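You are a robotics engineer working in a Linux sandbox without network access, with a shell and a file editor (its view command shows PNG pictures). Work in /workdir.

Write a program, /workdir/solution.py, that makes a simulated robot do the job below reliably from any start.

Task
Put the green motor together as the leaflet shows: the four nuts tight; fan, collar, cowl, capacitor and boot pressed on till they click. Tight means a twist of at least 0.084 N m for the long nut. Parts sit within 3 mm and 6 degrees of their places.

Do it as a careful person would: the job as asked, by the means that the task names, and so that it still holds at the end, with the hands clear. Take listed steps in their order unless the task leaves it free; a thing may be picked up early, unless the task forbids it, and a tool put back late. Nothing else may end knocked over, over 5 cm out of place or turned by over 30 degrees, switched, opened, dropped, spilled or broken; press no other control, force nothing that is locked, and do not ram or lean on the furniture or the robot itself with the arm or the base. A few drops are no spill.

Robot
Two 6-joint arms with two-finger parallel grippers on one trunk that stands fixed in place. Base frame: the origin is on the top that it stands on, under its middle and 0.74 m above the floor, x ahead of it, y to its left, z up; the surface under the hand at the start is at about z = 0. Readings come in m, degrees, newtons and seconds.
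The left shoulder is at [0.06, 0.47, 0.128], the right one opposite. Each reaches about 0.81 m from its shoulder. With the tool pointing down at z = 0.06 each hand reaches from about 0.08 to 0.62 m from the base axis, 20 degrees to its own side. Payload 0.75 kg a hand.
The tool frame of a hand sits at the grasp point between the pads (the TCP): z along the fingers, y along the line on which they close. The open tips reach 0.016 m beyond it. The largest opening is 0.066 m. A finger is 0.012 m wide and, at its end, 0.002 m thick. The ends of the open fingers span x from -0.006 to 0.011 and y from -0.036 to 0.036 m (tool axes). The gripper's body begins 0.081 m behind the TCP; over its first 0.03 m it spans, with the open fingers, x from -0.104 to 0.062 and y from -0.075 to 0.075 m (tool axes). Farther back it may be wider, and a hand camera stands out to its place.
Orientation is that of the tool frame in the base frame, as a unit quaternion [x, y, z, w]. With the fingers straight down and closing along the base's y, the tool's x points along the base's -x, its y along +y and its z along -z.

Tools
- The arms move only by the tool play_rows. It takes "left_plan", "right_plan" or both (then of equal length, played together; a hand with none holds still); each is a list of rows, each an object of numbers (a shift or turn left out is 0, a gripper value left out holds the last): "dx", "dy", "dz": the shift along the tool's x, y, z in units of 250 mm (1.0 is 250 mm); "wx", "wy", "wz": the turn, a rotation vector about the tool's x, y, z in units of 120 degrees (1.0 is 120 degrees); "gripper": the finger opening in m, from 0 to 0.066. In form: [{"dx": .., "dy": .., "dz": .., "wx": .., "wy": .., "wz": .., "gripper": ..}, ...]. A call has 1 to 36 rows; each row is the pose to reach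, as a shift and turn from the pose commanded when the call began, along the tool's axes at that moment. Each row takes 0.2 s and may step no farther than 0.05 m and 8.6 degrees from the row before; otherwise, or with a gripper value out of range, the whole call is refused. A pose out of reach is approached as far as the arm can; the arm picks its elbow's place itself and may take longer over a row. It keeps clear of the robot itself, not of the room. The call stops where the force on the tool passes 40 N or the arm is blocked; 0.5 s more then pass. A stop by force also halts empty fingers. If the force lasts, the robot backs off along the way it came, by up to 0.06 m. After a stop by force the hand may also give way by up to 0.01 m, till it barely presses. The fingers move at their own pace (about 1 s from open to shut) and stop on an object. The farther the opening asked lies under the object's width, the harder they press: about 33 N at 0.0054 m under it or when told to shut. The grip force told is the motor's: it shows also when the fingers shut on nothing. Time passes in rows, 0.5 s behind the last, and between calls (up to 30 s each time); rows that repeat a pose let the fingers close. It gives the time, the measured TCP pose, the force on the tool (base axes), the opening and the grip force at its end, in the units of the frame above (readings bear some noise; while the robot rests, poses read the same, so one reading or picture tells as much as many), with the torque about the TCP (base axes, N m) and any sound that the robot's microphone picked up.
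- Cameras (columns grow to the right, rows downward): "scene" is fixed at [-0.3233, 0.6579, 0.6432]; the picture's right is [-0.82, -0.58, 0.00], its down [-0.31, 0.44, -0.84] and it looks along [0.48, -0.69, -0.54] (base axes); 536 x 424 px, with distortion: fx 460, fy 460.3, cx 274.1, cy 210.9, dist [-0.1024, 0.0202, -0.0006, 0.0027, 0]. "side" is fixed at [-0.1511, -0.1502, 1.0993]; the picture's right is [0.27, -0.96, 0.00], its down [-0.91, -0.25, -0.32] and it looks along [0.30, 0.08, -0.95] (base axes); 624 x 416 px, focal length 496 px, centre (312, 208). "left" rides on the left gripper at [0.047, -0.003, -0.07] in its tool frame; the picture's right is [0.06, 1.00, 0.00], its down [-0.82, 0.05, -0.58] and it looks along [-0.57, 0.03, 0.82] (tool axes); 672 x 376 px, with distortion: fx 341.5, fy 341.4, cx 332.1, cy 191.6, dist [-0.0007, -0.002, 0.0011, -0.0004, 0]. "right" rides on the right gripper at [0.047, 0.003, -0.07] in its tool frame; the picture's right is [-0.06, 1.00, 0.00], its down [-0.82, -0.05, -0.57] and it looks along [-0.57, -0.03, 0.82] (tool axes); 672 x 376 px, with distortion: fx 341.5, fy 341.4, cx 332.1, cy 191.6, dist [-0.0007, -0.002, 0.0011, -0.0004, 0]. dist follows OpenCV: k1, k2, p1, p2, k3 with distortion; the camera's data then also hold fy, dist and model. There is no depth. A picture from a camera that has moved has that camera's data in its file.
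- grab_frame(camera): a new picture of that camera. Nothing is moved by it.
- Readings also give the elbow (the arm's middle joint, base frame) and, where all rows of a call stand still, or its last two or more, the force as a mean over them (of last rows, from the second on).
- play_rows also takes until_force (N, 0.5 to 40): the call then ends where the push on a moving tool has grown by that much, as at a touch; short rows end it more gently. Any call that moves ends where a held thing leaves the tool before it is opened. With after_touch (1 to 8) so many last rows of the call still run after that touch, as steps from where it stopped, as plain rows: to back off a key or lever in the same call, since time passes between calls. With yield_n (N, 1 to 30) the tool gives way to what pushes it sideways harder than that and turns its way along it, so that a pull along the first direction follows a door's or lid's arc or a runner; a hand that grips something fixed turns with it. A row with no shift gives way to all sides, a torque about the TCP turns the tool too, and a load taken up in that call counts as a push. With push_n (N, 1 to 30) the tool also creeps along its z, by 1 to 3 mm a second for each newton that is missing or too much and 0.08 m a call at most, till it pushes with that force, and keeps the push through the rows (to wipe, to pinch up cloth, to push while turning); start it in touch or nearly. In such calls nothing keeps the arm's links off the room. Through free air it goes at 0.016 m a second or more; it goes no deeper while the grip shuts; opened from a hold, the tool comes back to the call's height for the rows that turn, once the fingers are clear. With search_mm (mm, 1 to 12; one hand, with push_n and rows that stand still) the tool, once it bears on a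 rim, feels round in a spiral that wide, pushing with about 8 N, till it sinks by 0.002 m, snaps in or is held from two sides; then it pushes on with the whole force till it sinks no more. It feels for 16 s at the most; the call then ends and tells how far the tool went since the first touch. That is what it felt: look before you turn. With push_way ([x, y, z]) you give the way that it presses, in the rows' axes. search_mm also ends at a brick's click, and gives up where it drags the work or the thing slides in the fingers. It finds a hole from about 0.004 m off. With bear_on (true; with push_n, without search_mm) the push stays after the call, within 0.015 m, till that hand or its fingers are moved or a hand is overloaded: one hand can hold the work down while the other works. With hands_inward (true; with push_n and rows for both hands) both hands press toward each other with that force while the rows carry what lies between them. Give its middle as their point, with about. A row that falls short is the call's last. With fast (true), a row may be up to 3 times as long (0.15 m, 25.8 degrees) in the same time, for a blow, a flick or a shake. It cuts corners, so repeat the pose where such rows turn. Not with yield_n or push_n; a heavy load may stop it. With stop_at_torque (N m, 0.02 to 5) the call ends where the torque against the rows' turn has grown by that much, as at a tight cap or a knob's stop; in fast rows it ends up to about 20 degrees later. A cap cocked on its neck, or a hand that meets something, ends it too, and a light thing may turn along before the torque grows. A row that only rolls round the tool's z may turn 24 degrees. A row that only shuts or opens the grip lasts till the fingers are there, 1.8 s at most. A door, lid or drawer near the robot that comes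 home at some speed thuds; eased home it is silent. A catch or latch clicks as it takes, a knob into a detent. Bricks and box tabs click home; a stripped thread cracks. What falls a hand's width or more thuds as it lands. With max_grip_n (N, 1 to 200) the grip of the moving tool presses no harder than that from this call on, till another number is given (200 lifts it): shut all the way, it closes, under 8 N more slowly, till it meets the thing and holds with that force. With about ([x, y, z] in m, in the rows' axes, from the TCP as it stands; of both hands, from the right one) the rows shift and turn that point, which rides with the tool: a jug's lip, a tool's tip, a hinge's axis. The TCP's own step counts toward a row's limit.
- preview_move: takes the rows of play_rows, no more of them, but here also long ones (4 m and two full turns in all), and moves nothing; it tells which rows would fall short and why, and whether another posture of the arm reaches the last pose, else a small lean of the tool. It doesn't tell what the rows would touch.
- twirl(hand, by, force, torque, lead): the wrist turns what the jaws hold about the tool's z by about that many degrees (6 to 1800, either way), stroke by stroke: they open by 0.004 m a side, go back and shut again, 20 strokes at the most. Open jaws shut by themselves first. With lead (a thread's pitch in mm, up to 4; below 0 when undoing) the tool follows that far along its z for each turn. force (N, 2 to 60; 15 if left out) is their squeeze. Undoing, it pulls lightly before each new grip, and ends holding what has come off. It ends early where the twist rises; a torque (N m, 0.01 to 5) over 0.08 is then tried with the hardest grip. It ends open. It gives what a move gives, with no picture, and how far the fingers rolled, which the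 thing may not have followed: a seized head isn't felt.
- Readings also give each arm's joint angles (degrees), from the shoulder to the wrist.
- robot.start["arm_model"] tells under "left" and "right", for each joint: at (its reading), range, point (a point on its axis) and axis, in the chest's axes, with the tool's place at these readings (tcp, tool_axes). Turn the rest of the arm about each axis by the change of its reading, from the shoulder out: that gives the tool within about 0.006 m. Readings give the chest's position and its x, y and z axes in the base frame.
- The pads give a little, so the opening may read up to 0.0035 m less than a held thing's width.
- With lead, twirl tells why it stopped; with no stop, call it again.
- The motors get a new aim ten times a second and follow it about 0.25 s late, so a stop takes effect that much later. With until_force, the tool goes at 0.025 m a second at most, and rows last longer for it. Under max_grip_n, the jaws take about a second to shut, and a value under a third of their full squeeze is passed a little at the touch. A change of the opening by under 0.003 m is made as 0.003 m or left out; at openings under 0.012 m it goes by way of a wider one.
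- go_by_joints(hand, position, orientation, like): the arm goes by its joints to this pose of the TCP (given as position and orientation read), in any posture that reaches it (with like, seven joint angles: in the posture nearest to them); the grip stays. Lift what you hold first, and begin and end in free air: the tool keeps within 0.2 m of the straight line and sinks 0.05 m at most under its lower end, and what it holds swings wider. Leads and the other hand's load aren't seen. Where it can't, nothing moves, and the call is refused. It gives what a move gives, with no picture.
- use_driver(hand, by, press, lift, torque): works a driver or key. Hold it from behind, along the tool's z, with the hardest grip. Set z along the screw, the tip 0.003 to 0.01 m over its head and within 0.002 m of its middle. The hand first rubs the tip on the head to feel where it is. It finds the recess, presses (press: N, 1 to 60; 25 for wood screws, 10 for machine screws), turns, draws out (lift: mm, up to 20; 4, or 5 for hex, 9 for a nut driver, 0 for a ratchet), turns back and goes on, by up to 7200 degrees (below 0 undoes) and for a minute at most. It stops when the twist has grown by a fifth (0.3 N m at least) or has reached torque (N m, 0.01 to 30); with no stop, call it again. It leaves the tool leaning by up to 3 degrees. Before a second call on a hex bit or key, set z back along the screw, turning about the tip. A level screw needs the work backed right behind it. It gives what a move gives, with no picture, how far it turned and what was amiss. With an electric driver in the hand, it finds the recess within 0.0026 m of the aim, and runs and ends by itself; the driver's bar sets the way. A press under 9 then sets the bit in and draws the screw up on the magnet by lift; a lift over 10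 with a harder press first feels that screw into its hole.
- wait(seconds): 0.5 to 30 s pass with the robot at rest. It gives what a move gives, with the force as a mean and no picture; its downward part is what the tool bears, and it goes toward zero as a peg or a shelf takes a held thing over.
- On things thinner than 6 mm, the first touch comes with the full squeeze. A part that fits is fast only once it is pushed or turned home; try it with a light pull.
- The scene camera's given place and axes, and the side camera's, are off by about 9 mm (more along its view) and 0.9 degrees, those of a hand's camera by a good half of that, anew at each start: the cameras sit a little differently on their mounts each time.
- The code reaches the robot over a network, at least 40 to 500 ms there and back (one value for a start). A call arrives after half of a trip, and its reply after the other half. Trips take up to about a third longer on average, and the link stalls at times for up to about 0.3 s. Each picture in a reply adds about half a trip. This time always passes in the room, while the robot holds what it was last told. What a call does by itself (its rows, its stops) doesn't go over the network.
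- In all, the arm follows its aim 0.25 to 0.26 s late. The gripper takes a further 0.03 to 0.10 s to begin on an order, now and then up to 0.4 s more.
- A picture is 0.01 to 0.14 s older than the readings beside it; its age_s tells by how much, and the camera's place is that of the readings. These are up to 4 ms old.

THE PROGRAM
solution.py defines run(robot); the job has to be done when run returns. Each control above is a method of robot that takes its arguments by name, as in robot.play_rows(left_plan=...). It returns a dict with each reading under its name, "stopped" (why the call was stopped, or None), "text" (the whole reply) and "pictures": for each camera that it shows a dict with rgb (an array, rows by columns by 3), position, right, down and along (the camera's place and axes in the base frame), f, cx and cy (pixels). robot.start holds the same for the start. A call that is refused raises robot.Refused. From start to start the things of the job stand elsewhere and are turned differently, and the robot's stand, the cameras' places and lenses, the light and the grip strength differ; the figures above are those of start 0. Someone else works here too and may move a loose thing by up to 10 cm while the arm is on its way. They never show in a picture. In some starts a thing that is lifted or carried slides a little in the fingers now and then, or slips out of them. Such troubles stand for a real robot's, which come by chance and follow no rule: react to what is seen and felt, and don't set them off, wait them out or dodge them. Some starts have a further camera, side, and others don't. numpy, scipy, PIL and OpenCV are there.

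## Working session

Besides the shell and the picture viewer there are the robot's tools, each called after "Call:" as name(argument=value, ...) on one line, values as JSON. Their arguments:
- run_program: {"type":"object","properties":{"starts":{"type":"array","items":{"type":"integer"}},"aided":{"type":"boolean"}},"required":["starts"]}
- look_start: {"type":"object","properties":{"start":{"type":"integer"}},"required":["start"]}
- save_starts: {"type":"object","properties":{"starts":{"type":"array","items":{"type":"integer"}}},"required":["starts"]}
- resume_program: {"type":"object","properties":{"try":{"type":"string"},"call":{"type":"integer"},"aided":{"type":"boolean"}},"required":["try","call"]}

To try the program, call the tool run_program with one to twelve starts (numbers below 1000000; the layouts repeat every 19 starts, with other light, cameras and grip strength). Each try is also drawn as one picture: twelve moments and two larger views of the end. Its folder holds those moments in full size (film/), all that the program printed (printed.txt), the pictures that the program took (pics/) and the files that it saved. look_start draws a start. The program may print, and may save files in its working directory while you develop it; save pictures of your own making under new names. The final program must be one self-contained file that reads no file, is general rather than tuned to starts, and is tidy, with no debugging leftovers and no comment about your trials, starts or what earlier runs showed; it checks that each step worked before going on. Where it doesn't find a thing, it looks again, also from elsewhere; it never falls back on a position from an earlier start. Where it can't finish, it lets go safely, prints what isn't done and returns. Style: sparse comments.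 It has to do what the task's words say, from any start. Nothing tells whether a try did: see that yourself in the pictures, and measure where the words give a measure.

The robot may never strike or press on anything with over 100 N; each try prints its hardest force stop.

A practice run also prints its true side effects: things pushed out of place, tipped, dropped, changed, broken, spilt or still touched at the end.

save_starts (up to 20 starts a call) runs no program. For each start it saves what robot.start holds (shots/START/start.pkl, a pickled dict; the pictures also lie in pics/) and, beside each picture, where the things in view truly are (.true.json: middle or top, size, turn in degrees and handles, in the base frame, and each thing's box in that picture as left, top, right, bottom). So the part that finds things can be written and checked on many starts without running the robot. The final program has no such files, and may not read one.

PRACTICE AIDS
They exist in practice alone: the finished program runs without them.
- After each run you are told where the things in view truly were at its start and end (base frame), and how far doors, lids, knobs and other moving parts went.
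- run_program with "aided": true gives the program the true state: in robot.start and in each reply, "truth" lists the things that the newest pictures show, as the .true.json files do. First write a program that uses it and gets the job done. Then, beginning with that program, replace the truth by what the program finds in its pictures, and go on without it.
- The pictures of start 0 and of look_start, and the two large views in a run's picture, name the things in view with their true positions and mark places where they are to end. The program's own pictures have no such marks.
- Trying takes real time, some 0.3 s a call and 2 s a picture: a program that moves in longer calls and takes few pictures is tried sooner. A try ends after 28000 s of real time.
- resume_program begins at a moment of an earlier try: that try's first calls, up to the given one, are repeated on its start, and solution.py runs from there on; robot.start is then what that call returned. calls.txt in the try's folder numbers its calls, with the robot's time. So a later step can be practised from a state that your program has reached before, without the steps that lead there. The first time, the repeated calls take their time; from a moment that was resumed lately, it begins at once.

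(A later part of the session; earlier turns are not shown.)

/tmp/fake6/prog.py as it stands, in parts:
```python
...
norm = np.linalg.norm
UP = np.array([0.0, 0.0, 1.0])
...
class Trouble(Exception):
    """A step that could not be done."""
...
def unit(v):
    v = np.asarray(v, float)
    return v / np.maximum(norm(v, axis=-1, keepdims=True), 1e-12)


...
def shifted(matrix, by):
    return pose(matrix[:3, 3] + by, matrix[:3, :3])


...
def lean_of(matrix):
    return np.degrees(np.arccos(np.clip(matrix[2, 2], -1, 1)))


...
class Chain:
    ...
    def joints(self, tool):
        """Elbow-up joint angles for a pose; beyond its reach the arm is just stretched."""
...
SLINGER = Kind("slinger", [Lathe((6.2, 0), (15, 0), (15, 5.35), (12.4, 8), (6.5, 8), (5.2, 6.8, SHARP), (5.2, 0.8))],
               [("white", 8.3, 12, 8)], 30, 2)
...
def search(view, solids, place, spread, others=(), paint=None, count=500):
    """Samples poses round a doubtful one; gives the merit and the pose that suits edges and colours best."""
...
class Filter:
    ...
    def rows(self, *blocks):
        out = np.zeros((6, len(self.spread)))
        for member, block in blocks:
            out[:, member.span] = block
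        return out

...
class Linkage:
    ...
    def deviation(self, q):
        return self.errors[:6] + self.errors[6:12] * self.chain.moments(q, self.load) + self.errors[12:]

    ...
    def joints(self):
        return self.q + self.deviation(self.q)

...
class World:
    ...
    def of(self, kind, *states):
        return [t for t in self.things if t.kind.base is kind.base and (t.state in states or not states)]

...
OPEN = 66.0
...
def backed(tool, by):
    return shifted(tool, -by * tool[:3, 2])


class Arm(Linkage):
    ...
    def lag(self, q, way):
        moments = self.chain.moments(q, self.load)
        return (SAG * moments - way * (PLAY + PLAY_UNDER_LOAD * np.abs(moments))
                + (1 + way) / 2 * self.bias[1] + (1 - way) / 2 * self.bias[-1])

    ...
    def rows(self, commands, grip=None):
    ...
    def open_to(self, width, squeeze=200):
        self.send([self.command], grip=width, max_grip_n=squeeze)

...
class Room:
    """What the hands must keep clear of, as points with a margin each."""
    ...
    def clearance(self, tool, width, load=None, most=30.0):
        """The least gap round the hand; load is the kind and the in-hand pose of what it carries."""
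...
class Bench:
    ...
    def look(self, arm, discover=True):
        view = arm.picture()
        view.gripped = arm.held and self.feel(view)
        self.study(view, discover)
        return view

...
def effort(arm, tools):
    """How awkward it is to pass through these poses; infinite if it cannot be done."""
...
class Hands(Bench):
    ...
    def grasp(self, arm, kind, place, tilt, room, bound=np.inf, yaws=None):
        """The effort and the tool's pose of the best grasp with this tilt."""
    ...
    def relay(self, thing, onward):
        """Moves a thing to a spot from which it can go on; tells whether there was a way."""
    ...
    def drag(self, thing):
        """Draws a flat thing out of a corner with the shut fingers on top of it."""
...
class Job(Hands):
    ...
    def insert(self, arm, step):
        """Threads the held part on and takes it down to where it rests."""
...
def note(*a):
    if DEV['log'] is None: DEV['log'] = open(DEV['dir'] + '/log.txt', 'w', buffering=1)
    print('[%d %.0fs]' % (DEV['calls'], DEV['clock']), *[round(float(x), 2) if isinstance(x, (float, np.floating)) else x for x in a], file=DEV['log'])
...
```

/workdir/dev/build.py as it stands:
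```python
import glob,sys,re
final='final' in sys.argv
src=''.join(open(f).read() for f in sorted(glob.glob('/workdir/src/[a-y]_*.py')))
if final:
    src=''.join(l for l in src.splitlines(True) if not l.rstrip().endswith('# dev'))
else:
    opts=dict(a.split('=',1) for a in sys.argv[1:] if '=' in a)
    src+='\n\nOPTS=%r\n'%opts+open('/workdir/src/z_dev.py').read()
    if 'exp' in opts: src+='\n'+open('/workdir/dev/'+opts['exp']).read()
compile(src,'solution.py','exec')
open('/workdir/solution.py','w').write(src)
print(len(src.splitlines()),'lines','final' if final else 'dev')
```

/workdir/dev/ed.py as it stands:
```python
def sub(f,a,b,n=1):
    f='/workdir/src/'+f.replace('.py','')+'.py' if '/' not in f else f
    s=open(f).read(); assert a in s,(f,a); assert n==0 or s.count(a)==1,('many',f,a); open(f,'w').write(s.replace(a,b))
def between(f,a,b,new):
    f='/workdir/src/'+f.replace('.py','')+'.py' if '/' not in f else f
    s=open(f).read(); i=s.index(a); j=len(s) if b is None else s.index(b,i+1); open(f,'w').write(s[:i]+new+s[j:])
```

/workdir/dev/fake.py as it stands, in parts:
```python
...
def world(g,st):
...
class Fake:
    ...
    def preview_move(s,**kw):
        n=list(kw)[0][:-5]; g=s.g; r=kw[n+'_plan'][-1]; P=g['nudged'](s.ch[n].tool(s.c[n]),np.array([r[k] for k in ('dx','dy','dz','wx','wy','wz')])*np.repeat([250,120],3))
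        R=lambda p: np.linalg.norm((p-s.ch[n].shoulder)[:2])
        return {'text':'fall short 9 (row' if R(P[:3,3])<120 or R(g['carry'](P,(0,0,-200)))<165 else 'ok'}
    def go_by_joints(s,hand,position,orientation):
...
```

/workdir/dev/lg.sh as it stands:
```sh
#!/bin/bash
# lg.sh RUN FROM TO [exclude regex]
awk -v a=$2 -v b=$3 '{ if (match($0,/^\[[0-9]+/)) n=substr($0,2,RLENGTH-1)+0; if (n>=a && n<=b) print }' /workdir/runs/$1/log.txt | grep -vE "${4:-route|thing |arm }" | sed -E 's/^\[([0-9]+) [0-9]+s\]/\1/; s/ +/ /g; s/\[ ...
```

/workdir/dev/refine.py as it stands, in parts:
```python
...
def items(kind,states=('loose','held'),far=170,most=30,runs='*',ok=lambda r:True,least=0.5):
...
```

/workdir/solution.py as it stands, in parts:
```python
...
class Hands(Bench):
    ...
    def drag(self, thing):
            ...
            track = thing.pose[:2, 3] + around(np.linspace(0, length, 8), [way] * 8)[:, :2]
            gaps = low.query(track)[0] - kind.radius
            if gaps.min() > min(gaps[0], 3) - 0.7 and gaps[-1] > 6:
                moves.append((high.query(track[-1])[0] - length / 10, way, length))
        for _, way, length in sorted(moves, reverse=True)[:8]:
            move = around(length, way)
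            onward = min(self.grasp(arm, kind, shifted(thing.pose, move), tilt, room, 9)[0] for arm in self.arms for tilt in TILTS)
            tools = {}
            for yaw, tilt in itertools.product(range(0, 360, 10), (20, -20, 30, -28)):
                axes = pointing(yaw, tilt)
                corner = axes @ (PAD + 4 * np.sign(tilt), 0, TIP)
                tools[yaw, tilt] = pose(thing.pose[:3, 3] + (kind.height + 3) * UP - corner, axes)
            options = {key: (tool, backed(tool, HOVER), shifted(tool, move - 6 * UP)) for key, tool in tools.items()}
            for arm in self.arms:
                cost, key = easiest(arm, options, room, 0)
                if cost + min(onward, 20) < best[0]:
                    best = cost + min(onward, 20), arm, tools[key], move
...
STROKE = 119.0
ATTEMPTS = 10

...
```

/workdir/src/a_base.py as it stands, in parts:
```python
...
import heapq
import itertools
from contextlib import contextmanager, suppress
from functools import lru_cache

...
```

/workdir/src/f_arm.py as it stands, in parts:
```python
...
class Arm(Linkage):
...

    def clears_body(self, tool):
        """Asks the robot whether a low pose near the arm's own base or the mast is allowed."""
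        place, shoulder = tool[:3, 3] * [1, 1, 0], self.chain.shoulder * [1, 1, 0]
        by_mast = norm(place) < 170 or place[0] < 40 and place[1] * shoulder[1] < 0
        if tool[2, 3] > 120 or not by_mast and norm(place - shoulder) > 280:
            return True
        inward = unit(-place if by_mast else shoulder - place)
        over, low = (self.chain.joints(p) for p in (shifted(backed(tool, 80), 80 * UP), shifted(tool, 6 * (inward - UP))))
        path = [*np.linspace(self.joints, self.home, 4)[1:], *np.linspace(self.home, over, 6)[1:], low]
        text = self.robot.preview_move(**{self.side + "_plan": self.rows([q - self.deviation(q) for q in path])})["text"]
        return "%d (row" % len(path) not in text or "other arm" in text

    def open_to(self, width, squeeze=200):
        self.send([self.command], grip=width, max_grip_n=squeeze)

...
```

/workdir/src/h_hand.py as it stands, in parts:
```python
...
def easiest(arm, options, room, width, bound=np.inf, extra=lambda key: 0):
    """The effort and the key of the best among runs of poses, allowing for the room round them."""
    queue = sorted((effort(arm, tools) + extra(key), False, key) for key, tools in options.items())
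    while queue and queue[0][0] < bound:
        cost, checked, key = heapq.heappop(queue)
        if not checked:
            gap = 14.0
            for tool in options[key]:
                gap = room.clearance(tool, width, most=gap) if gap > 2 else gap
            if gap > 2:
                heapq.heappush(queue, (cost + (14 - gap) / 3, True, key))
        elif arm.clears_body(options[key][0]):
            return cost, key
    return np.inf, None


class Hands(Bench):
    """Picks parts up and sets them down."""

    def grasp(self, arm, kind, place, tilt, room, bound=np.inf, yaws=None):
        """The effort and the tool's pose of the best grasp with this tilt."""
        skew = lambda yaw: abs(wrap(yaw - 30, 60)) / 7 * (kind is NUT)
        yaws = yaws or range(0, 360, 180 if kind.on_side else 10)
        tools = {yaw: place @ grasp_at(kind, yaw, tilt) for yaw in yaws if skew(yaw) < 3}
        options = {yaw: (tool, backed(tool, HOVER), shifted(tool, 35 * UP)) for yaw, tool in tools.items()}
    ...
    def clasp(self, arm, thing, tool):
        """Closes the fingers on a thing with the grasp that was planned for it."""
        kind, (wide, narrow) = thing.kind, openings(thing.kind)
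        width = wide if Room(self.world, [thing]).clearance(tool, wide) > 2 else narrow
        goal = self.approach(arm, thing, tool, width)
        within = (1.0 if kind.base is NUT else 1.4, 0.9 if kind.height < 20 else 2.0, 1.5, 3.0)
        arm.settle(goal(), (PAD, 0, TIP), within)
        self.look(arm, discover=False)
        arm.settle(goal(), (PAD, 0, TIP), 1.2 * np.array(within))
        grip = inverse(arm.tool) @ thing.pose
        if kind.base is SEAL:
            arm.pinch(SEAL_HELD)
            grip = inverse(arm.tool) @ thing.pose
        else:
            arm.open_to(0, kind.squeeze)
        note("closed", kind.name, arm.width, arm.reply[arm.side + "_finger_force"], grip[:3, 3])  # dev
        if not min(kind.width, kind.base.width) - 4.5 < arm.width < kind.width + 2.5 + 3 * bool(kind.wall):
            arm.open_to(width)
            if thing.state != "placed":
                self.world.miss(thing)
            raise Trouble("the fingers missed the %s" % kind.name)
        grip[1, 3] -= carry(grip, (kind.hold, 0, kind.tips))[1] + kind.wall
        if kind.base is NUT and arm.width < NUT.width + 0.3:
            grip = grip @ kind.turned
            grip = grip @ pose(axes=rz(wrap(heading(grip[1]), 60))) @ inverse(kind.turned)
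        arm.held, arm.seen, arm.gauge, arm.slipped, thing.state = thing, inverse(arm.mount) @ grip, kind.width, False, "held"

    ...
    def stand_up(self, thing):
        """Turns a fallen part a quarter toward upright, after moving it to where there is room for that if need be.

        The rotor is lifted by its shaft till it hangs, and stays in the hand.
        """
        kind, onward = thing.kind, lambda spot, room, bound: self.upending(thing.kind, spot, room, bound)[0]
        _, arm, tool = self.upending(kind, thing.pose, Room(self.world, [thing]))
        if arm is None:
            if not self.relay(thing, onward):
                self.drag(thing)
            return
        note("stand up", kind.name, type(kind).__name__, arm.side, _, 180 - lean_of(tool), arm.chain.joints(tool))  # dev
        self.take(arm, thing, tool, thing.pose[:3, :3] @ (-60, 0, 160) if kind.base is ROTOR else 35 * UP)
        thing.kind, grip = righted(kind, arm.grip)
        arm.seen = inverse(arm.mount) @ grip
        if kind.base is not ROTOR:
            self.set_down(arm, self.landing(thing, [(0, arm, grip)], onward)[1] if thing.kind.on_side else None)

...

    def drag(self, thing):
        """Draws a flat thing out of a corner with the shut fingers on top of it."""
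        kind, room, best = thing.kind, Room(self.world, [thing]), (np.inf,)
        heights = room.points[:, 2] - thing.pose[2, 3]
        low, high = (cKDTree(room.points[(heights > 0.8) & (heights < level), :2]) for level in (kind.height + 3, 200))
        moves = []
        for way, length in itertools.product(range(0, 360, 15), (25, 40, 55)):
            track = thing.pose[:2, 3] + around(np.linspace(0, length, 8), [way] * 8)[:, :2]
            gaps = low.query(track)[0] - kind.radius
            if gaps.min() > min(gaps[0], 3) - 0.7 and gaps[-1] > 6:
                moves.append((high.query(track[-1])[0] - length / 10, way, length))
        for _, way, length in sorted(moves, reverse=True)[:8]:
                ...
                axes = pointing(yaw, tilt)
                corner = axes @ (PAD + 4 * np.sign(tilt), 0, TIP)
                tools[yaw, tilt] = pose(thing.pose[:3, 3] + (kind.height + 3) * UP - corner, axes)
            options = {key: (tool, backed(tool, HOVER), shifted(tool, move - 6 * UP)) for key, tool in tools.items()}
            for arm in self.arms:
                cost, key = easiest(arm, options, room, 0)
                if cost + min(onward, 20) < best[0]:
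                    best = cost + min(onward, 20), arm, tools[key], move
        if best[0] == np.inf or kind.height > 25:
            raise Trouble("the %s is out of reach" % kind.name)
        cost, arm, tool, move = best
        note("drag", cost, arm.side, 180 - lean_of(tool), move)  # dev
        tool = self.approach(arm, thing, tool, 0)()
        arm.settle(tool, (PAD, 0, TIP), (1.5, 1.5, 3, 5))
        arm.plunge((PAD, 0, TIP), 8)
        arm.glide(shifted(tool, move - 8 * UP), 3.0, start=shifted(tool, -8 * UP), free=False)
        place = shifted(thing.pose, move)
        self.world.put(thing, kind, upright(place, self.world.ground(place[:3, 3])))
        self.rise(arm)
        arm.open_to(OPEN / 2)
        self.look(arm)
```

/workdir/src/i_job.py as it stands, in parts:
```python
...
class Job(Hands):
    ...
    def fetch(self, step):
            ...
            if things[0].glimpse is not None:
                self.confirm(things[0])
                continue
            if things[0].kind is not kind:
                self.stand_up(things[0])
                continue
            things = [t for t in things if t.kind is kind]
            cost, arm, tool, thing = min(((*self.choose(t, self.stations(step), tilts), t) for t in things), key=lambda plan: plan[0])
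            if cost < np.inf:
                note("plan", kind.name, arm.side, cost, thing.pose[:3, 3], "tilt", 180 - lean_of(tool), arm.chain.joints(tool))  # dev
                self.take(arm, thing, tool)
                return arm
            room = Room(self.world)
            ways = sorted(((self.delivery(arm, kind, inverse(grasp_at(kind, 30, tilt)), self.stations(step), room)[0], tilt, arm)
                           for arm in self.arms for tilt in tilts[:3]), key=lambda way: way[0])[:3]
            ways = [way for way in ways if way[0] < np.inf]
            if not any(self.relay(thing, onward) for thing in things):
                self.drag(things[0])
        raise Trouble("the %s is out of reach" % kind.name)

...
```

```bash
cd /workdir; export OMP_NUM_THREADS=1 OPENBLAS_NUM_THREADS=1; cat > dev/x8.py <<'E'
def experiment(b):
    arm=b.left; t=b.world.of(SLINGER)[0]
    arm.clears_body=lambda tool: True
    cost,tool=b.grasp(arm,SLINGER,t.pose,40,Room(b.world,[t]))
    def pv(name,tools,grip=None):
        qs=[arm.chain.joints(p) for p in tools]
        path=[*np.linspace(arm.joints,arm.home,4)[1:],*np.linspace(arm.home,qs[0],6)[1:],*qs[1:]]
        note(name,arm.width,grip,len(path),arm.robot.preview_move(left_plan=arm.rows([q-arm.deviation(q) for q in path],grip))['text'][:150])
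    over=shifted(backed(tool,80),80*UP); inward=unit(-tool[:3,3]*[1,1,0])
    run=[over,shifted(tool,-20*inward),shifted(tool,30*inward)]
    for grip in (None,0,37,46,66): pv('rows',run,grip)
    for w in (0,20,37,46,66):
        arm.open_to(w); pv('real',run)
E
python dev/build.py state=024_start44/state_slinger_57.pkl exp=x8.py
```

```text
2592 lines dev
```

Call:
resume_program(try="024_start44", call=57)

```text
start 44: the program ran to its end; ended at 150 s after 15 calls; force stops 0; side effects: none; picture: runs/027_start44/film.png
truly, at the start (base frame, m): cleaned rotor middle [0.23, 0.155, 0.091], turned -90.0 degrees; white grease slinger middle [0.086, 0.028, 0.004], turned -81.0 degrees; sealed motor bearing middle [0.178, 0.095, 0.004], turned -102.0 degrees; green end shield middle [0.202, 0.315, 0.012], turned -96.0 degrees; black dust seal middle [0.026, -0.167, 0.004], turned -130.0 degrees; brass spacer middle [0.135, -0.207, 0.004], turned -56.0 degrees; long nut middle [0.04, 0.087, 0.007], turned -77.0 degrees; long nut middle [0.056, 0.172, 0.007], turned -97.0 degrees; long nut middle [0.019, 0.173, 0.007], turned -126.0 degrees; long nut middle [0.102, 0.206, 0.007], turned -74.0 degrees; yellow cooling fan middle [0.264, -0.229, 0.011], turned -108.0 degrees; red fan collar middle [0.187, -0.215, 0.005], turned -79.0 degrees; black fan cowl middle [0.241, -0.36, 0.034], turned -53.0 degrees; white motor capacitor middle [0.124, -0.131, 0.028], turned -116.0 degrees; blue capacitor boot middle [0.139, -0.3, 0.008], turned -115.0 degrees; motor leaflet middle [0.436, -0.05, 0.133], turned -88.0 degrees
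truly, at the end (base frame, m): cleaned rotor middle [0.19, -0.02, 0.097], turned -111.0 degrees; white grease slinger middle [0.086, 0.028, 0.004], turned -81.0 degrees; sealed motor bearing middle [0.178, 0.095, 0.004], turned -102.0 degrees; green end shield middle [0.202, 0.315, 0.012], turned -96.0 degrees; black dust seal middle [0.026, -0.167, 0.004], turned -130.0 degrees; brass spacer middle [0.135, -0.207, 0.004], turned -56.0 degrees; long nut middle [0.04, 0.087, 0.007], turned -77.0 degrees; long nut middle [0.056, 0.172, 0.007], turned -97.0 degrees; long nut middle [0.019, 0.173, 0.007], turned -126.0 degrees; long nut middle [0.102, 0.206, 0.007], turned -74.0 degrees; yellow cooling fan middle [0.264, -0.229, 0.011], turned -108.0 degrees; red fan collar middle [0.187, -0.215, 0.005], turned -79.0 degrees; black fan cowl middle [0.241, -0.36, 0.034], turned -53.0 degrees; white motor capacitor middle [0.124, -0.131, 0.028], turned -116.0 degrees; blue capacitor boot middle [0.139, -0.3, 0.008], turned -115.0 degrees; motor leaflet middle [0.436, -0.05, 0.133], turned -88.0 degrees
```

```bash
cd /workdir; cut -c1-150 runs/027_start44/log.txt | sed 's/left hand would fall short//'
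```

```text
[58 0s] rows 19.4 None 10 : row 10 (row 10: the arm would meet the robot's body; short by 0.021 m and 0.0 degrees; no clear 
[59 0s] rows 19.4 0 10 : row 10 (row 10: the arm would meet the robot's body; short by 0.021 m and 0.0 degrees; no clear pos
[60 0s] rows 19.4 37 10 : row 10 (row 10: the arm would meet the robot's body; short by 0.021 m and 0.0 degrees; no clear po
[61 0s] rows 19.4 46 10 : row 10 (row 10: the arm would meet the robot's body; short by 0.021 m and 0.0 degrees; no clear po
[62 0s] rows 19.4 66 10 : row 10 (row 10: the arm would meet the robot's body; short by 0.021 m and 0.0 degrees; no clear po
[64 144s] real 0.0 None 10 : row 10 (row 10: the arm would meet the robot's body; short by 0.016 m and 0.0 degrees; no clear
[66 145s] real 20.1 None 10 : row 10 (row 10: the arm would meet the robot's body; short by 0.021 m and 0.0 degrees; no clea
[68 147s] real 36.9 None 10 : row 10 (row 10: the arm would meet the robot's body; short by 0.024 m and 0.0 degrees; no clea
[70 148s] real 46.0 None 10 : row 10 (row 10: the arm would meet the robot's body; short by 0.024 m and 0.0 degrees; no clea
[72 150s] real 66.1 None 10 : row 10 (row 10: the arm would meet the robot's body; short by 0.025 m and 0.0 degrees; no clea
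[72 150s] END cpu 1 real 17
```

```bash
cd /workdir; export OMP_NUM_THREADS=1 OPENBLAS_NUM_THREADS=1; python - <<'E'
import sys; sys.path.insert(0,'dev')
from ed import *
between('f_arm','    def clears_body','    def open_to','''    def leeway(self, tool, width):
        """Asks the robot how much nearer to the mast or the arm's own base a low pose might be."""
        place, shoulder, most = tool[:3, 3] * [1, 1, 0], self.chain.shoulder * [1, 1, 0], 15.0
        by_mast = norm(place) < 170 or place[0] < 40 and place[1] * shoulder[1] < 0
        if tool[2, 3] > 120 or not by_mast and norm(place - shoulder) > 280:
            return most
        inward = unit(-place if by_mast else shoulder - place)
        over = self.chain.joints(shifted(backed(tool, 80), 80 * UP))
        path = [*np.linspace(self.joints, self.home, 4)[1:], *np.linspace(self.home, over, 6)[1:],
                *(self.chain.joints(shifted(tool, by * inward - 3 * UP)) for by in (0, most))]
        rows = self.rows([q - self.deviation(q) - self.lag(q, np.zeros(6)) for q in path])
        text = self.robot.preview_move(**{self.side + "_plan": rows})["text"]
        note("leeway", self.side, tool[:3, 3], 180 - lean_of(tool), text[:130])  # dev
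        if "%d (row" % len(rows) not in text or "other arm" in text:
            return most
        short = re.search(r"row %d:.*?short by ([\\d.]+) m" % len(rows), text)
        return most - 1000 * float(short[1]) - max(width - self.width, 0) / 8 if short else 0.0

''')
sub('a_base','import itertools\n','import itertools\nimport re\n')
between('h_hand','    queue = sorted((effort','class Hands','''    queue = sorted((effort(arm, tools) + extra(key), 0, key) for key, tools in options.items())
    while queue and queue[0][0] < bound:
        cost, checks, key = heapq.heappop(queue)
        if checks == 2:
            return cost, key
        gap = min(arm.leeway(options[key][0], width) + 2, 14.0) if checks else 14.0
        for tool in () if checks else options[key]:
            gap = room.clearance(tool, width, most=gap) if gap > 2 else gap
        if gap > 2:
            heapq.heappush(queue, (cost + (14 - gap) / 3, checks + 1, key))
    return np.inf, None


''')
sub('h_hand','''    def drag(self, thing):
        """Draws a flat thing out of a corner with the shut fingers on top of it."""
        kind, room, best = thing.kind, Room(self.world, [thing]), (np.inf,)
''','''    def drag(self, thing, bound=np.inf):
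        """Draws a flat thing out of a corner with the shut fingers on top of it; tells whether there was a way."""
        kind, room, best = thing.kind, Room(self.world, [thing]), (bound,)
''')
sub('h_hand','''        if best[0] == np.inf or kind.height > 25:
            raise Trouble("the %s is out of reach" % kind.name)
''','''        if best[0] == bound or kind.height > 25:
            return False
''')
sub('h_hand','''        arm.open_to(OPEN / 2)
        self.look(arm)
''','''        arm.open_to(OPEN / 2)
        self.look(arm)
        return True
''')
sub('h_hand','''            if not self.relay(thing, onward):
                self.drag(thing)
            return
''','''            if not self.relay(thing, onward) and not self.drag(thing):
                raise Trouble("the %s cannot be stood up" % kind.name)
            return
''')
sub('i_job','''            if cost < np.inf:
                note("plan"''','''            if cost < np.inf:
                if cost > 16 and self.drag(thing, cost):
                    continue
                note("plan"''')
sub('i_job','''            if not any(self.relay(thing, onward) for thing in things):
                self.drag(things[0])
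''','''            if not any(self.relay(thing, onward) for thing in things) and not self.drag(things[0]):
                break
''')
sub('/workdir/dev/fake.py',"'fall short 9 (row' if R(P[:3,3])<120 or R(g['carry'](P,(0,0,-200)))<165","'fall short row 10 (row 10: body; short by 0.02 m' if R(P[:3,3])<112 or R(g['carry'](P,(0,0,-200)))<157")
E
timeout 500 python dev/fake.py 6 2>&1 | tail -3;  python dev/build.py state=024_start44/state_slinger_57.pkl stop=endshield
```

```text
The motor is put together.
6 calls 384 sim 554 cpu 26 roto:L10/0.9 slin:L30/9.3 bear:L20/6.3 end:L10/3.5 nut:L0/3.7 nut:L0/4.8 nut:L0/3.9 RELAY nut:R0/3.9 dust:R0/3.0 spac:R0/3.1 fan:R0/1.9 coll:R0/3.0 cowl:R0/0.8 capa:R20/2.2 boot:R0/3.7
2587 lines dev
```

Call:
resume_program(try="024_start44", call=57)

```text
start 44: the program ran to its end; ended at 526 s after 1022 calls; force stops 0; side effects: none; picture: runs/028_start44/film.png
truly, at the start (base frame, m): cleaned rotor middle [0.23, 0.155, 0.091], turned -90.0 degrees; white grease slinger middle [0.086, 0.028, 0.004], turned -81.0 degrees; sealed motor bearing middle [0.178, 0.095, 0.004], turned -102.0 degrees; green end shield middle [0.202, 0.315, 0.012], turned -96.0 degrees; black dust seal middle [0.026, -0.167, 0.004], turned -130.0 degrees; brass spacer middle [0.135, -0.207, 0.004], turned -56.0 degrees; long nut middle [0.04, 0.087, 0.007], turned -77.0 degrees; long nut middle [0.056, 0.172, 0.007], turned -97.0 degrees; long nut middle [0.019, 0.173, 0.007], turned -126.0 degrees; long nut middle [0.102, 0.206, 0.007], turned -74.0 degrees; yellow cooling fan middle [0.264, -0.229, 0.011], turned -108.0 degrees; red fan collar middle [0.187, -0.215, 0.005], turned -79.0 degrees; black fan cowl middle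 [0.241, -0.36, 0.034], turned -53.0 degrees; white motor capacitor middle [0.124, -0.131, 0.028], turned -116.0 degrees; blue capacitor boot middle [0.139, -0.3, 0.008], turned -115.0 degrees; motor leaflet middle [0.436, -0.05, 0.133], turned -88.0 degrees
truly, at the end (base frame, m): cleaned rotor middle [0.19, -0.02, 0.097], turned -111.0 degrees; white grease slinger middle [0.086, 0.028, 0.004], turned -81.0 degrees; sealed motor bearing middle [0.178, 0.095, 0.004], turned -102.0 degrees; green end shield middle [0.202, 0.315, 0.012], turned -96.0 degrees; black dust seal middle [0.026, -0.167, 0.004], turned -130.0 degrees; brass spacer middle [0.135, -0.207, 0.004], turned -56.0 degrees; long nut middle [0.04, 0.087, 0.007], turned -77.0 degrees; long nut middle [0.056, 0.172, 0.007], turned -97.0 degrees; long nut middle [0.019, 0.173, 0.007], turned -126.0 degrees; long nut middle [0.102, 0.206, 0.007], turned -74.0 degrees; yellow cooling fan middle [0.264, -0.229, 0.011], turned -108.0 degrees; red fan collar middle [0.187, -0.215, 0.005], turned -79.0 degrees; black fan cowl middle [0.241, -0.36, 0.034], turned -53.0 degrees; white motor capacitor middle [0.124, -0.131, 0.028], turned -116.0 degrees; blue capacitor boot middle [0.139, -0.3, 0.008], turned -115.0 degrees; motor leaflet middle [0.436, -0.05, 0.133], turned -88.0 degrees
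Traceback (most recent call last):
  File "solution.py", line 2581, in run
    globals().get('experiment', Job.work)(bench)
    ~~~~~~~~~~~~~~~~~~~~~~~~~~~~~~~~~~~~~^^^^^^^
  File "solution.py", line 2472, in work
    self.advance(step)
    ~~~~~~~~~~~~^^^^^^
  File "solution.py", line 2445, in advance
    self.insert(self.fetch(step), step)
                ~~~~~~~~~~^^^^^^
  File "solution.py", line 2214, in fetch
    raise Trouble("the %s is out of reach" % kind.name)
<run_path>.Trouble: the slinger is out of reach
```

```bash
cd /workdir; bash dev/lg.sh 028_start44 57 400 "feel|swing|reply|settle|view|route|truth" 200 | sed 's/hand would fall short//; s/the arm would meet the//' | head -40; grep -c preview runs/028_start44/calls.txt
```

```text
57 ===== slinger cpu 1 real 0
58 leeway left [79.79 34.18 19.97] 40.01 left : row 10 (row 10:  robot's body; short by 0.009 m and 0.0 degrees; no clear postur
59 leeway left [79.54 38.04 17.05] 28.01 left : row 9, 10 (row 9:  robot's body; short by 0.006 m and 0.0 degrees; no clear post
59 plan slinger left 14.98 [78.13 29.43 0.13] tilt 40.01 [78.96 14.66 125.61 79.12 19.36 -102.52]
64 stopped left None ["row 4 (row 4:  robot's body; short by 0.006 m and 0.0 degrees)"]
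65 TROUBLE the left hand was stopped on its way 
66 stopped left None ["row 1 (row 1:  robot's body; short by 0.007 m and 1.0 degrees)"]
71 ===== slinger cpu 4 real 39
72 leeway left [79.81 34. 20.] 39.96 left : row 10 (row 10:  robot's body; short by 0.016 m and 0.0 degrees; no clear postur
73 leeway left [79.81 34. 20.] 39.96 left : row 10 (row 10:  robot's body; short by 0.016 m and 0.0 degrees; no clear postur
74 leeway left [78.96 34.22 20.] 39.96 left : row 9, 10 (row 9:  robot's body; short by 0.018 m and 0.0 degrees; no clear post
75 leeway left [79.57 37.87 17.08] 27.96 left : row 9, 10 (row 9:  robot's body; short by 0.032 m and 1.0 degrees; no clear post
76 leeway left [79.81 34. 20.] 39.96 left : row 10 (row 10:  robot's body; short by 0.016 m and 0.0 degrees; no clear postur
77 leeway left [79.81 34. 20.] 39.96 left : row 10 (row 10:  robot's body; short by 0.016 m and 0.0 degrees; no clear postur
78 leeway left [78.96 34.22 20.] 39.96 left : row 9, 10 (row 9:  robot's body; short by 0.018 m and 0.0 degrees; no clear post
79 leeway left [79.57 37.87 17.08] 27.96 left : row 9, 10 (row 9:  robot's body; short by 0.032 m and 1.0 degrees; no clear post
80 leeway left [81.63 69.29 18.15] 0.05 every row is in reach
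81 leeway left [78.14 67.9 19.41] 9.95 left : row 10 (row 10:  robot's body; short by 0.013 m and 0.0 degrees; no clear postur
82 leeway left [77.98 70.06 20.16] 19.95 left : row 10 (row 10:  robot's body; short by 0.015 m and 0.0 degrees; no clear postur
83 leeway left [78.12 70.08 20.16] 19.95 left : row 10 (row 10:  robot's body; short by 0.009 m and 0.0 degrees; no clear postur
84 leeway left [78.26 70.07 20.16] 19.96 every row is in reach
85 leeway left [79.04 74.72 18.2] 9.96 every row is in reach
86 leeway left [79.59 71.85 20.35] 29.97 every row is in reach
87 leeway left [80.6 76.23 17.77] 19.96 every row is in reach
88 leeway left [81.33 73.14 20.] 39.98 every row is in reach
89 leeway left [81.04 77.49 17.08] 27.96 every row is in reach
90 leeway right [81.63 69.29 18.15] 0.05 every row is in reach
91 leeway left [79.35 36.24 25.51] 28.0 left : row 9, 10 (row 9:  robot's body; short by 0.03 m and 1.0 degrees; no clear postu
92 leeway left [78.38 30.76 28.75] 30.0 left : row 9, 10 (row 9:  robot's body; short by 0.025 m and 0.0 degrees; no clear post
93 leeway left [78.12 30.78 28.75] 30.0 left : row 9, 10 (row 9:  robot's body; short by 0.031 m and 1.0 degrees; no clear post
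94 leeway left [72.15 56.34 20.35] 29.96 left : row 10 (row 10:  robot's body; short by 0.015 m and 0.0 degrees; no clear postur
95 leeway left [71.63 56.38 20.35] 29.95 left : row 9, 10 (row 9:  robot's body; short by 0.023 m and 0.0 degrees; no clear post
96 leeway left [72.65 56.21 20.35] 29.96 left : row 10 (row 10:  robot's body; short by 0.004 m and 0.0 degrees; no clear postur
97 leeway left [72.88 60.7 17.77] 19.96 left : row 10 (row 10:  robot's body; short by 0.014 m and 0.0 degrees; no clear postur
98 leeway left [74.13 60.38 17.77] 19.96 left : row 10 (row 10:  robot's body; short by 0.006 m and 0.0 degrees; no clear postur
99 leeway left [74.14 57.79 20.] 39.97 every row is in reach
100 leeway left [74.57 61.64 17.08] 27.96 every row is in reach
101 leeway left [79.35 36.24 25.51] 28.0 left : row 9, 10 (row 9:  robot's body; short by 0.03 m and 1.0 degrees; no clear postu
102 leeway left [78.38 30.76 28.75] 30.0 left : row 9, 10 (row 9:  robot's body; short by 0.025 m and 0.0 degrees; no clear post
103 leeway left [78.12 30.78 28.75] 30.0 left : row 9, 10 (row 9:  robot's body; short by 0.031 m and 1.0 degrees; no clear post
1010
```

```bash
cd /workdir; export OMP_NUM_THREADS=1 OPENBLAS_NUM_THREADS=1; python - <<'E'
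import sys; sys.path.insert(0,'dev')
from ed import *
sub('f_arm','shifted(tool, by * inward - 3 * UP)) for by in (0, most))]','shifted(tool, by * inward)) for by in (-most, most))]')
between('f_arm','''        if "%d (row" % len(rows)''','    def open_to','''        short = re.search(r"row %d:.*?short by ([\\d.]+) m" % len(rows), text)
        if not short and "%d (row" % len(rows) in text and "other arm" not in text:
            return -most
        wider = (min(width, 45) - min(self.width, 45)) / 4 * by_mast
        return most - 1000 * float(short[1] if short and "other arm" not in text else 0) - wider

''')
sub('h_hand','(20, -20, 30, -28)):','(20, -20, 30, -28, 40)):')
E
python dev/build.py state=024_start44/state_slinger_57.pkl stop=bearing; sed -i 's/^ATTEMPTS = 10/ATTEMPTS = 3/' solution.py
```

```text
2588 lines dev
```

Call:
resume_program(try="024_start44", call=57)

```text
start 44: the program ran to its end; ended at 266 s after 156 calls; force stops 0; side effects: none; picture: runs/029_start44/film.png
truly, at the start (base frame, m): cleaned rotor middle [0.23, 0.155, 0.091], turned -90.0 degrees; white grease slinger middle [0.086, 0.028, 0.004], turned -81.0 degrees; sealed motor bearing middle [0.178, 0.095, 0.004], turned -102.0 degrees; green end shield middle [0.202, 0.315, 0.012], turned -96.0 degrees; black dust seal middle [0.026, -0.167, 0.004], turned -130.0 degrees; brass spacer middle [0.135, -0.207, 0.004], turned -56.0 degrees; long nut middle [0.04, 0.087, 0.007], turned -77.0 degrees; long nut middle [0.056, 0.172, 0.007], turned -97.0 degrees; long nut middle [0.019, 0.173, 0.007], turned -126.0 degrees; long nut middle [0.102, 0.206, 0.007], turned -74.0 degrees; yellow cooling fan middle [0.264, -0.229, 0.011], turned -108.0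 degrees; red fan collar middle [0.187, -0.215, 0.005], turned -79.0 degrees; black fan cowl middle [0.241, -0.36, 0.034], turned -53.0 degrees; white motor capacitor middle [0.124, -0.131, 0.028], turned -116.0 degrees; blue capacitor boot middle [0.139, -0.3, 0.008], turned -115.0 degrees; motor leaflet middle [0.436, -0.05, 0.133], turned -88.0 degrees
truly, at the end (base frame, m): cleaned rotor middle [0.19, -0.02, 0.097], turned -111.0 degrees; white grease slinger middle [0.19, -0.02, 0.11], turned -68.0 degrees; sealed motor bearing middle [0.178, 0.095, 0.004], turned -102.0 degrees; green end shield middle [0.202, 0.315, 0.012], turned -96.0 degrees; black dust seal middle [0.026, -0.167, 0.004], turned -130.0 degrees; brass spacer middle [0.135, -0.207, 0.004], turned -56.0 degrees; long nut middle [0.04, 0.087, 0.007], turned -77.0 degrees; long nut middle [0.056, 0.172, 0.007], turned -97.0 degrees; long nut middle [0.019, 0.173, 0.007], turned -126.0 degrees; long nut middle [0.102, 0.206, 0.007], turned -74.0 degrees; yellow cooling fan middle [0.264, -0.229, 0.011], turned -108.0 degrees; red fan collar middle [0.187, -0.215, 0.005], turned -79.0 degrees; black fan cowl middle [0.241, -0.36, 0.034], turned -53.0 degrees; white motor capacitor middle [0.124, -0.131, 0.028], turned -116.0 degrees; blue capacitor boot middle [0.139, -0.3, 0.008], turned -115.0 degrees; motor leaflet middle [0.436, -0.05, 0.133], turned -88.0 degrees
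```

```bash
cd /workdir; bash dev/lg.sh 029_start44 57 400 "feel|swing|reply|settle|view|route|truth|every row" 130 | sed 's/hand would fall short//; s/the arm would meet the//' | awk 'NR<8 || !/leeway/' | head -30; grep -c preview runs/029_start44/calls.txt
```

```text
57 ===== slinger cpu 1 real 0
58 leeway left [79.79 34.18 19.97] 40.01 left : row 10 (row 10:  robot's body; short by
59 leeway left [79.54 38.04 17.05] 28.01 left : row 10 (row 10:  robot's body; short by
59 plan slinger left 15.67 [78.13 29.43 0.13] tilt 40.01 [78.96 14.66 125.61 79.12 19.36 -102.52]
64 stopped left None ["row 4 (row 4:  robot's body; short by 0.007 m and 0.0 degrees)"]
65 TROUBLE the left hand was stopped on its way 
66 stopped left None ["row 1 (row 1:  robot's body; short by 0.006 m and 0.0 degrees)"]
71 ===== slinger cpu 4 real 40
170 drag 9.04 left 28.0 [10.35 38.64 0.]
186 plan slinger left 4.36 [87.74 66.16 0.] tilt 20.02 [85.23 11.74 120.71 3.15 27.64 -7.12]
194 closed slinger 28.5 33.0 [5.56 0.03 19.43]
196 deliver 2.13 10 [75.56 16.06 73.64 1.05 70.46 -4.57]
205 ===== gate slinger cpu 23 real 225
206 gate 179.0 foot 174.23 off [0.54 -1.23 0.22] [0.5 0.4 2.]
208 near 110.79 [0.3 -0.6 1.1]
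209 seat 106.86 [-0.7 2.3 5.4]
213 checked slinger 0.92 1.0 [-0.1 0.1 -0.05 -0.18 0.25 10.24]
213 ===== bearing cpu 25 real 252
213 stopped by option
213 END cpu 25 real 252
105
```

```bash
cd /workdir; export OMP_NUM_THREADS=1 OPENBLAS_NUM_THREADS=1; python - <<'E'
import sys; sys.path.insert(0,'dev')
from ed import *
sub('h_hand','gap = min(arm.leeway(options[key][0], width) + 2, 14.0) if checks else 14.0','gap = min(arm.leeway(options[key][0], width), 14.0) if checks else 14.0')
sub('h_hand','width = wide if Room(self.world, [thing]).clearance(tool, wide) > 2 else narrow','width = wide if min(Room(self.world, [thing]).clearance(tool, wide), arm.leeway(tool, wide)) > 2 else narrow')
sub('i_job','if cost > 16 and self.drag','if cost > 14 and self.drag')
E
timeout 560 python dev/fake.py 6 9 12 1 2>&1 | tail -8;  python dev/build.py
```

```text
The motor is put together.
6 calls 438 sim 554 cpu 27 roto:L10/0.9 slin:L30/11.1 bear:L20/6.3 end:L10/3.5 nut:L0/3.7 nut:L0/4.8 nut:L0/3.9 RELAY nut:R0/3.9 dust:R0/3.8 spac:R0/3.1 fan:R0/1.9 coll:R0/3.0 cowl:R0/0.8 capa:R20/2.2 boot:R0/3.7
The motor is put together.
9 calls 399 sim 558 cpu 25 roto:L10/0.4 slin:L20/7.4 bear:L10/6.6 end:L0/2.7 nut:L0/4.5 nut:L0/4.5 nut:L0/4.6 nut:R0/8.2 dust:R28/10.1 spac:R20/4.2 fan:R20/2.7 coll:R0/3.0 cowl:R0/0.4 capa:R10/1.1 boot:R0/3.3
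The motor is put together.
12 calls 673 sim 571 cpu 27 roto:L10/0.4 slin:L30/8.4 bear:L30/6.9 end:L0/3.0 nut:L0/3.7 nut:L0/4.1 nut:L0/3.9 RELAY nut:L0/4.9 dust:R10/6.1 spac:R10/5.5 fan:R20/2.9 coll:R20/6.3 cowl:R0/0.4 capa:R30/3.5 boot:R0/3.2
The motor is put together.
1 calls 423 sim 564 cpu 30 roto:L10/0.4 slin:L20/7.4 bear:L20/7.3 end:L10/2.5 nut:L0/4.1 nut:L0/4.8 nut:L0/6.1 nut:L0/8.8 dust:R0/3.3 spac:R0/3.8 fan:R20/4.4 coll:R0/3.2 cowl:R0/0.9 capa:R10/1.2 boot:R0/3.5
2588 lines dev
```

```bash
cd /workdir; ls; ls runs | tail -5; wc -l src/*.py solution.py
```

```text
__pycache__
data
dev
pics
runs
shots
solution.py
src
start0
v
025_start44
026_start44
027_start44
028_start44
029_start44
   183 src/a_base.py
   178 src/b_shapes.py
   176 src/c_parts.py
   261 src/d_view.py
   314 src/e_world.py
   358 src/f_arm.py
   336 src/g_scene.py
   311 src/h_hand.py
   383 src/i_job.py
    85 src/z_dev.py
  2588 solution.py
  5173 total
```

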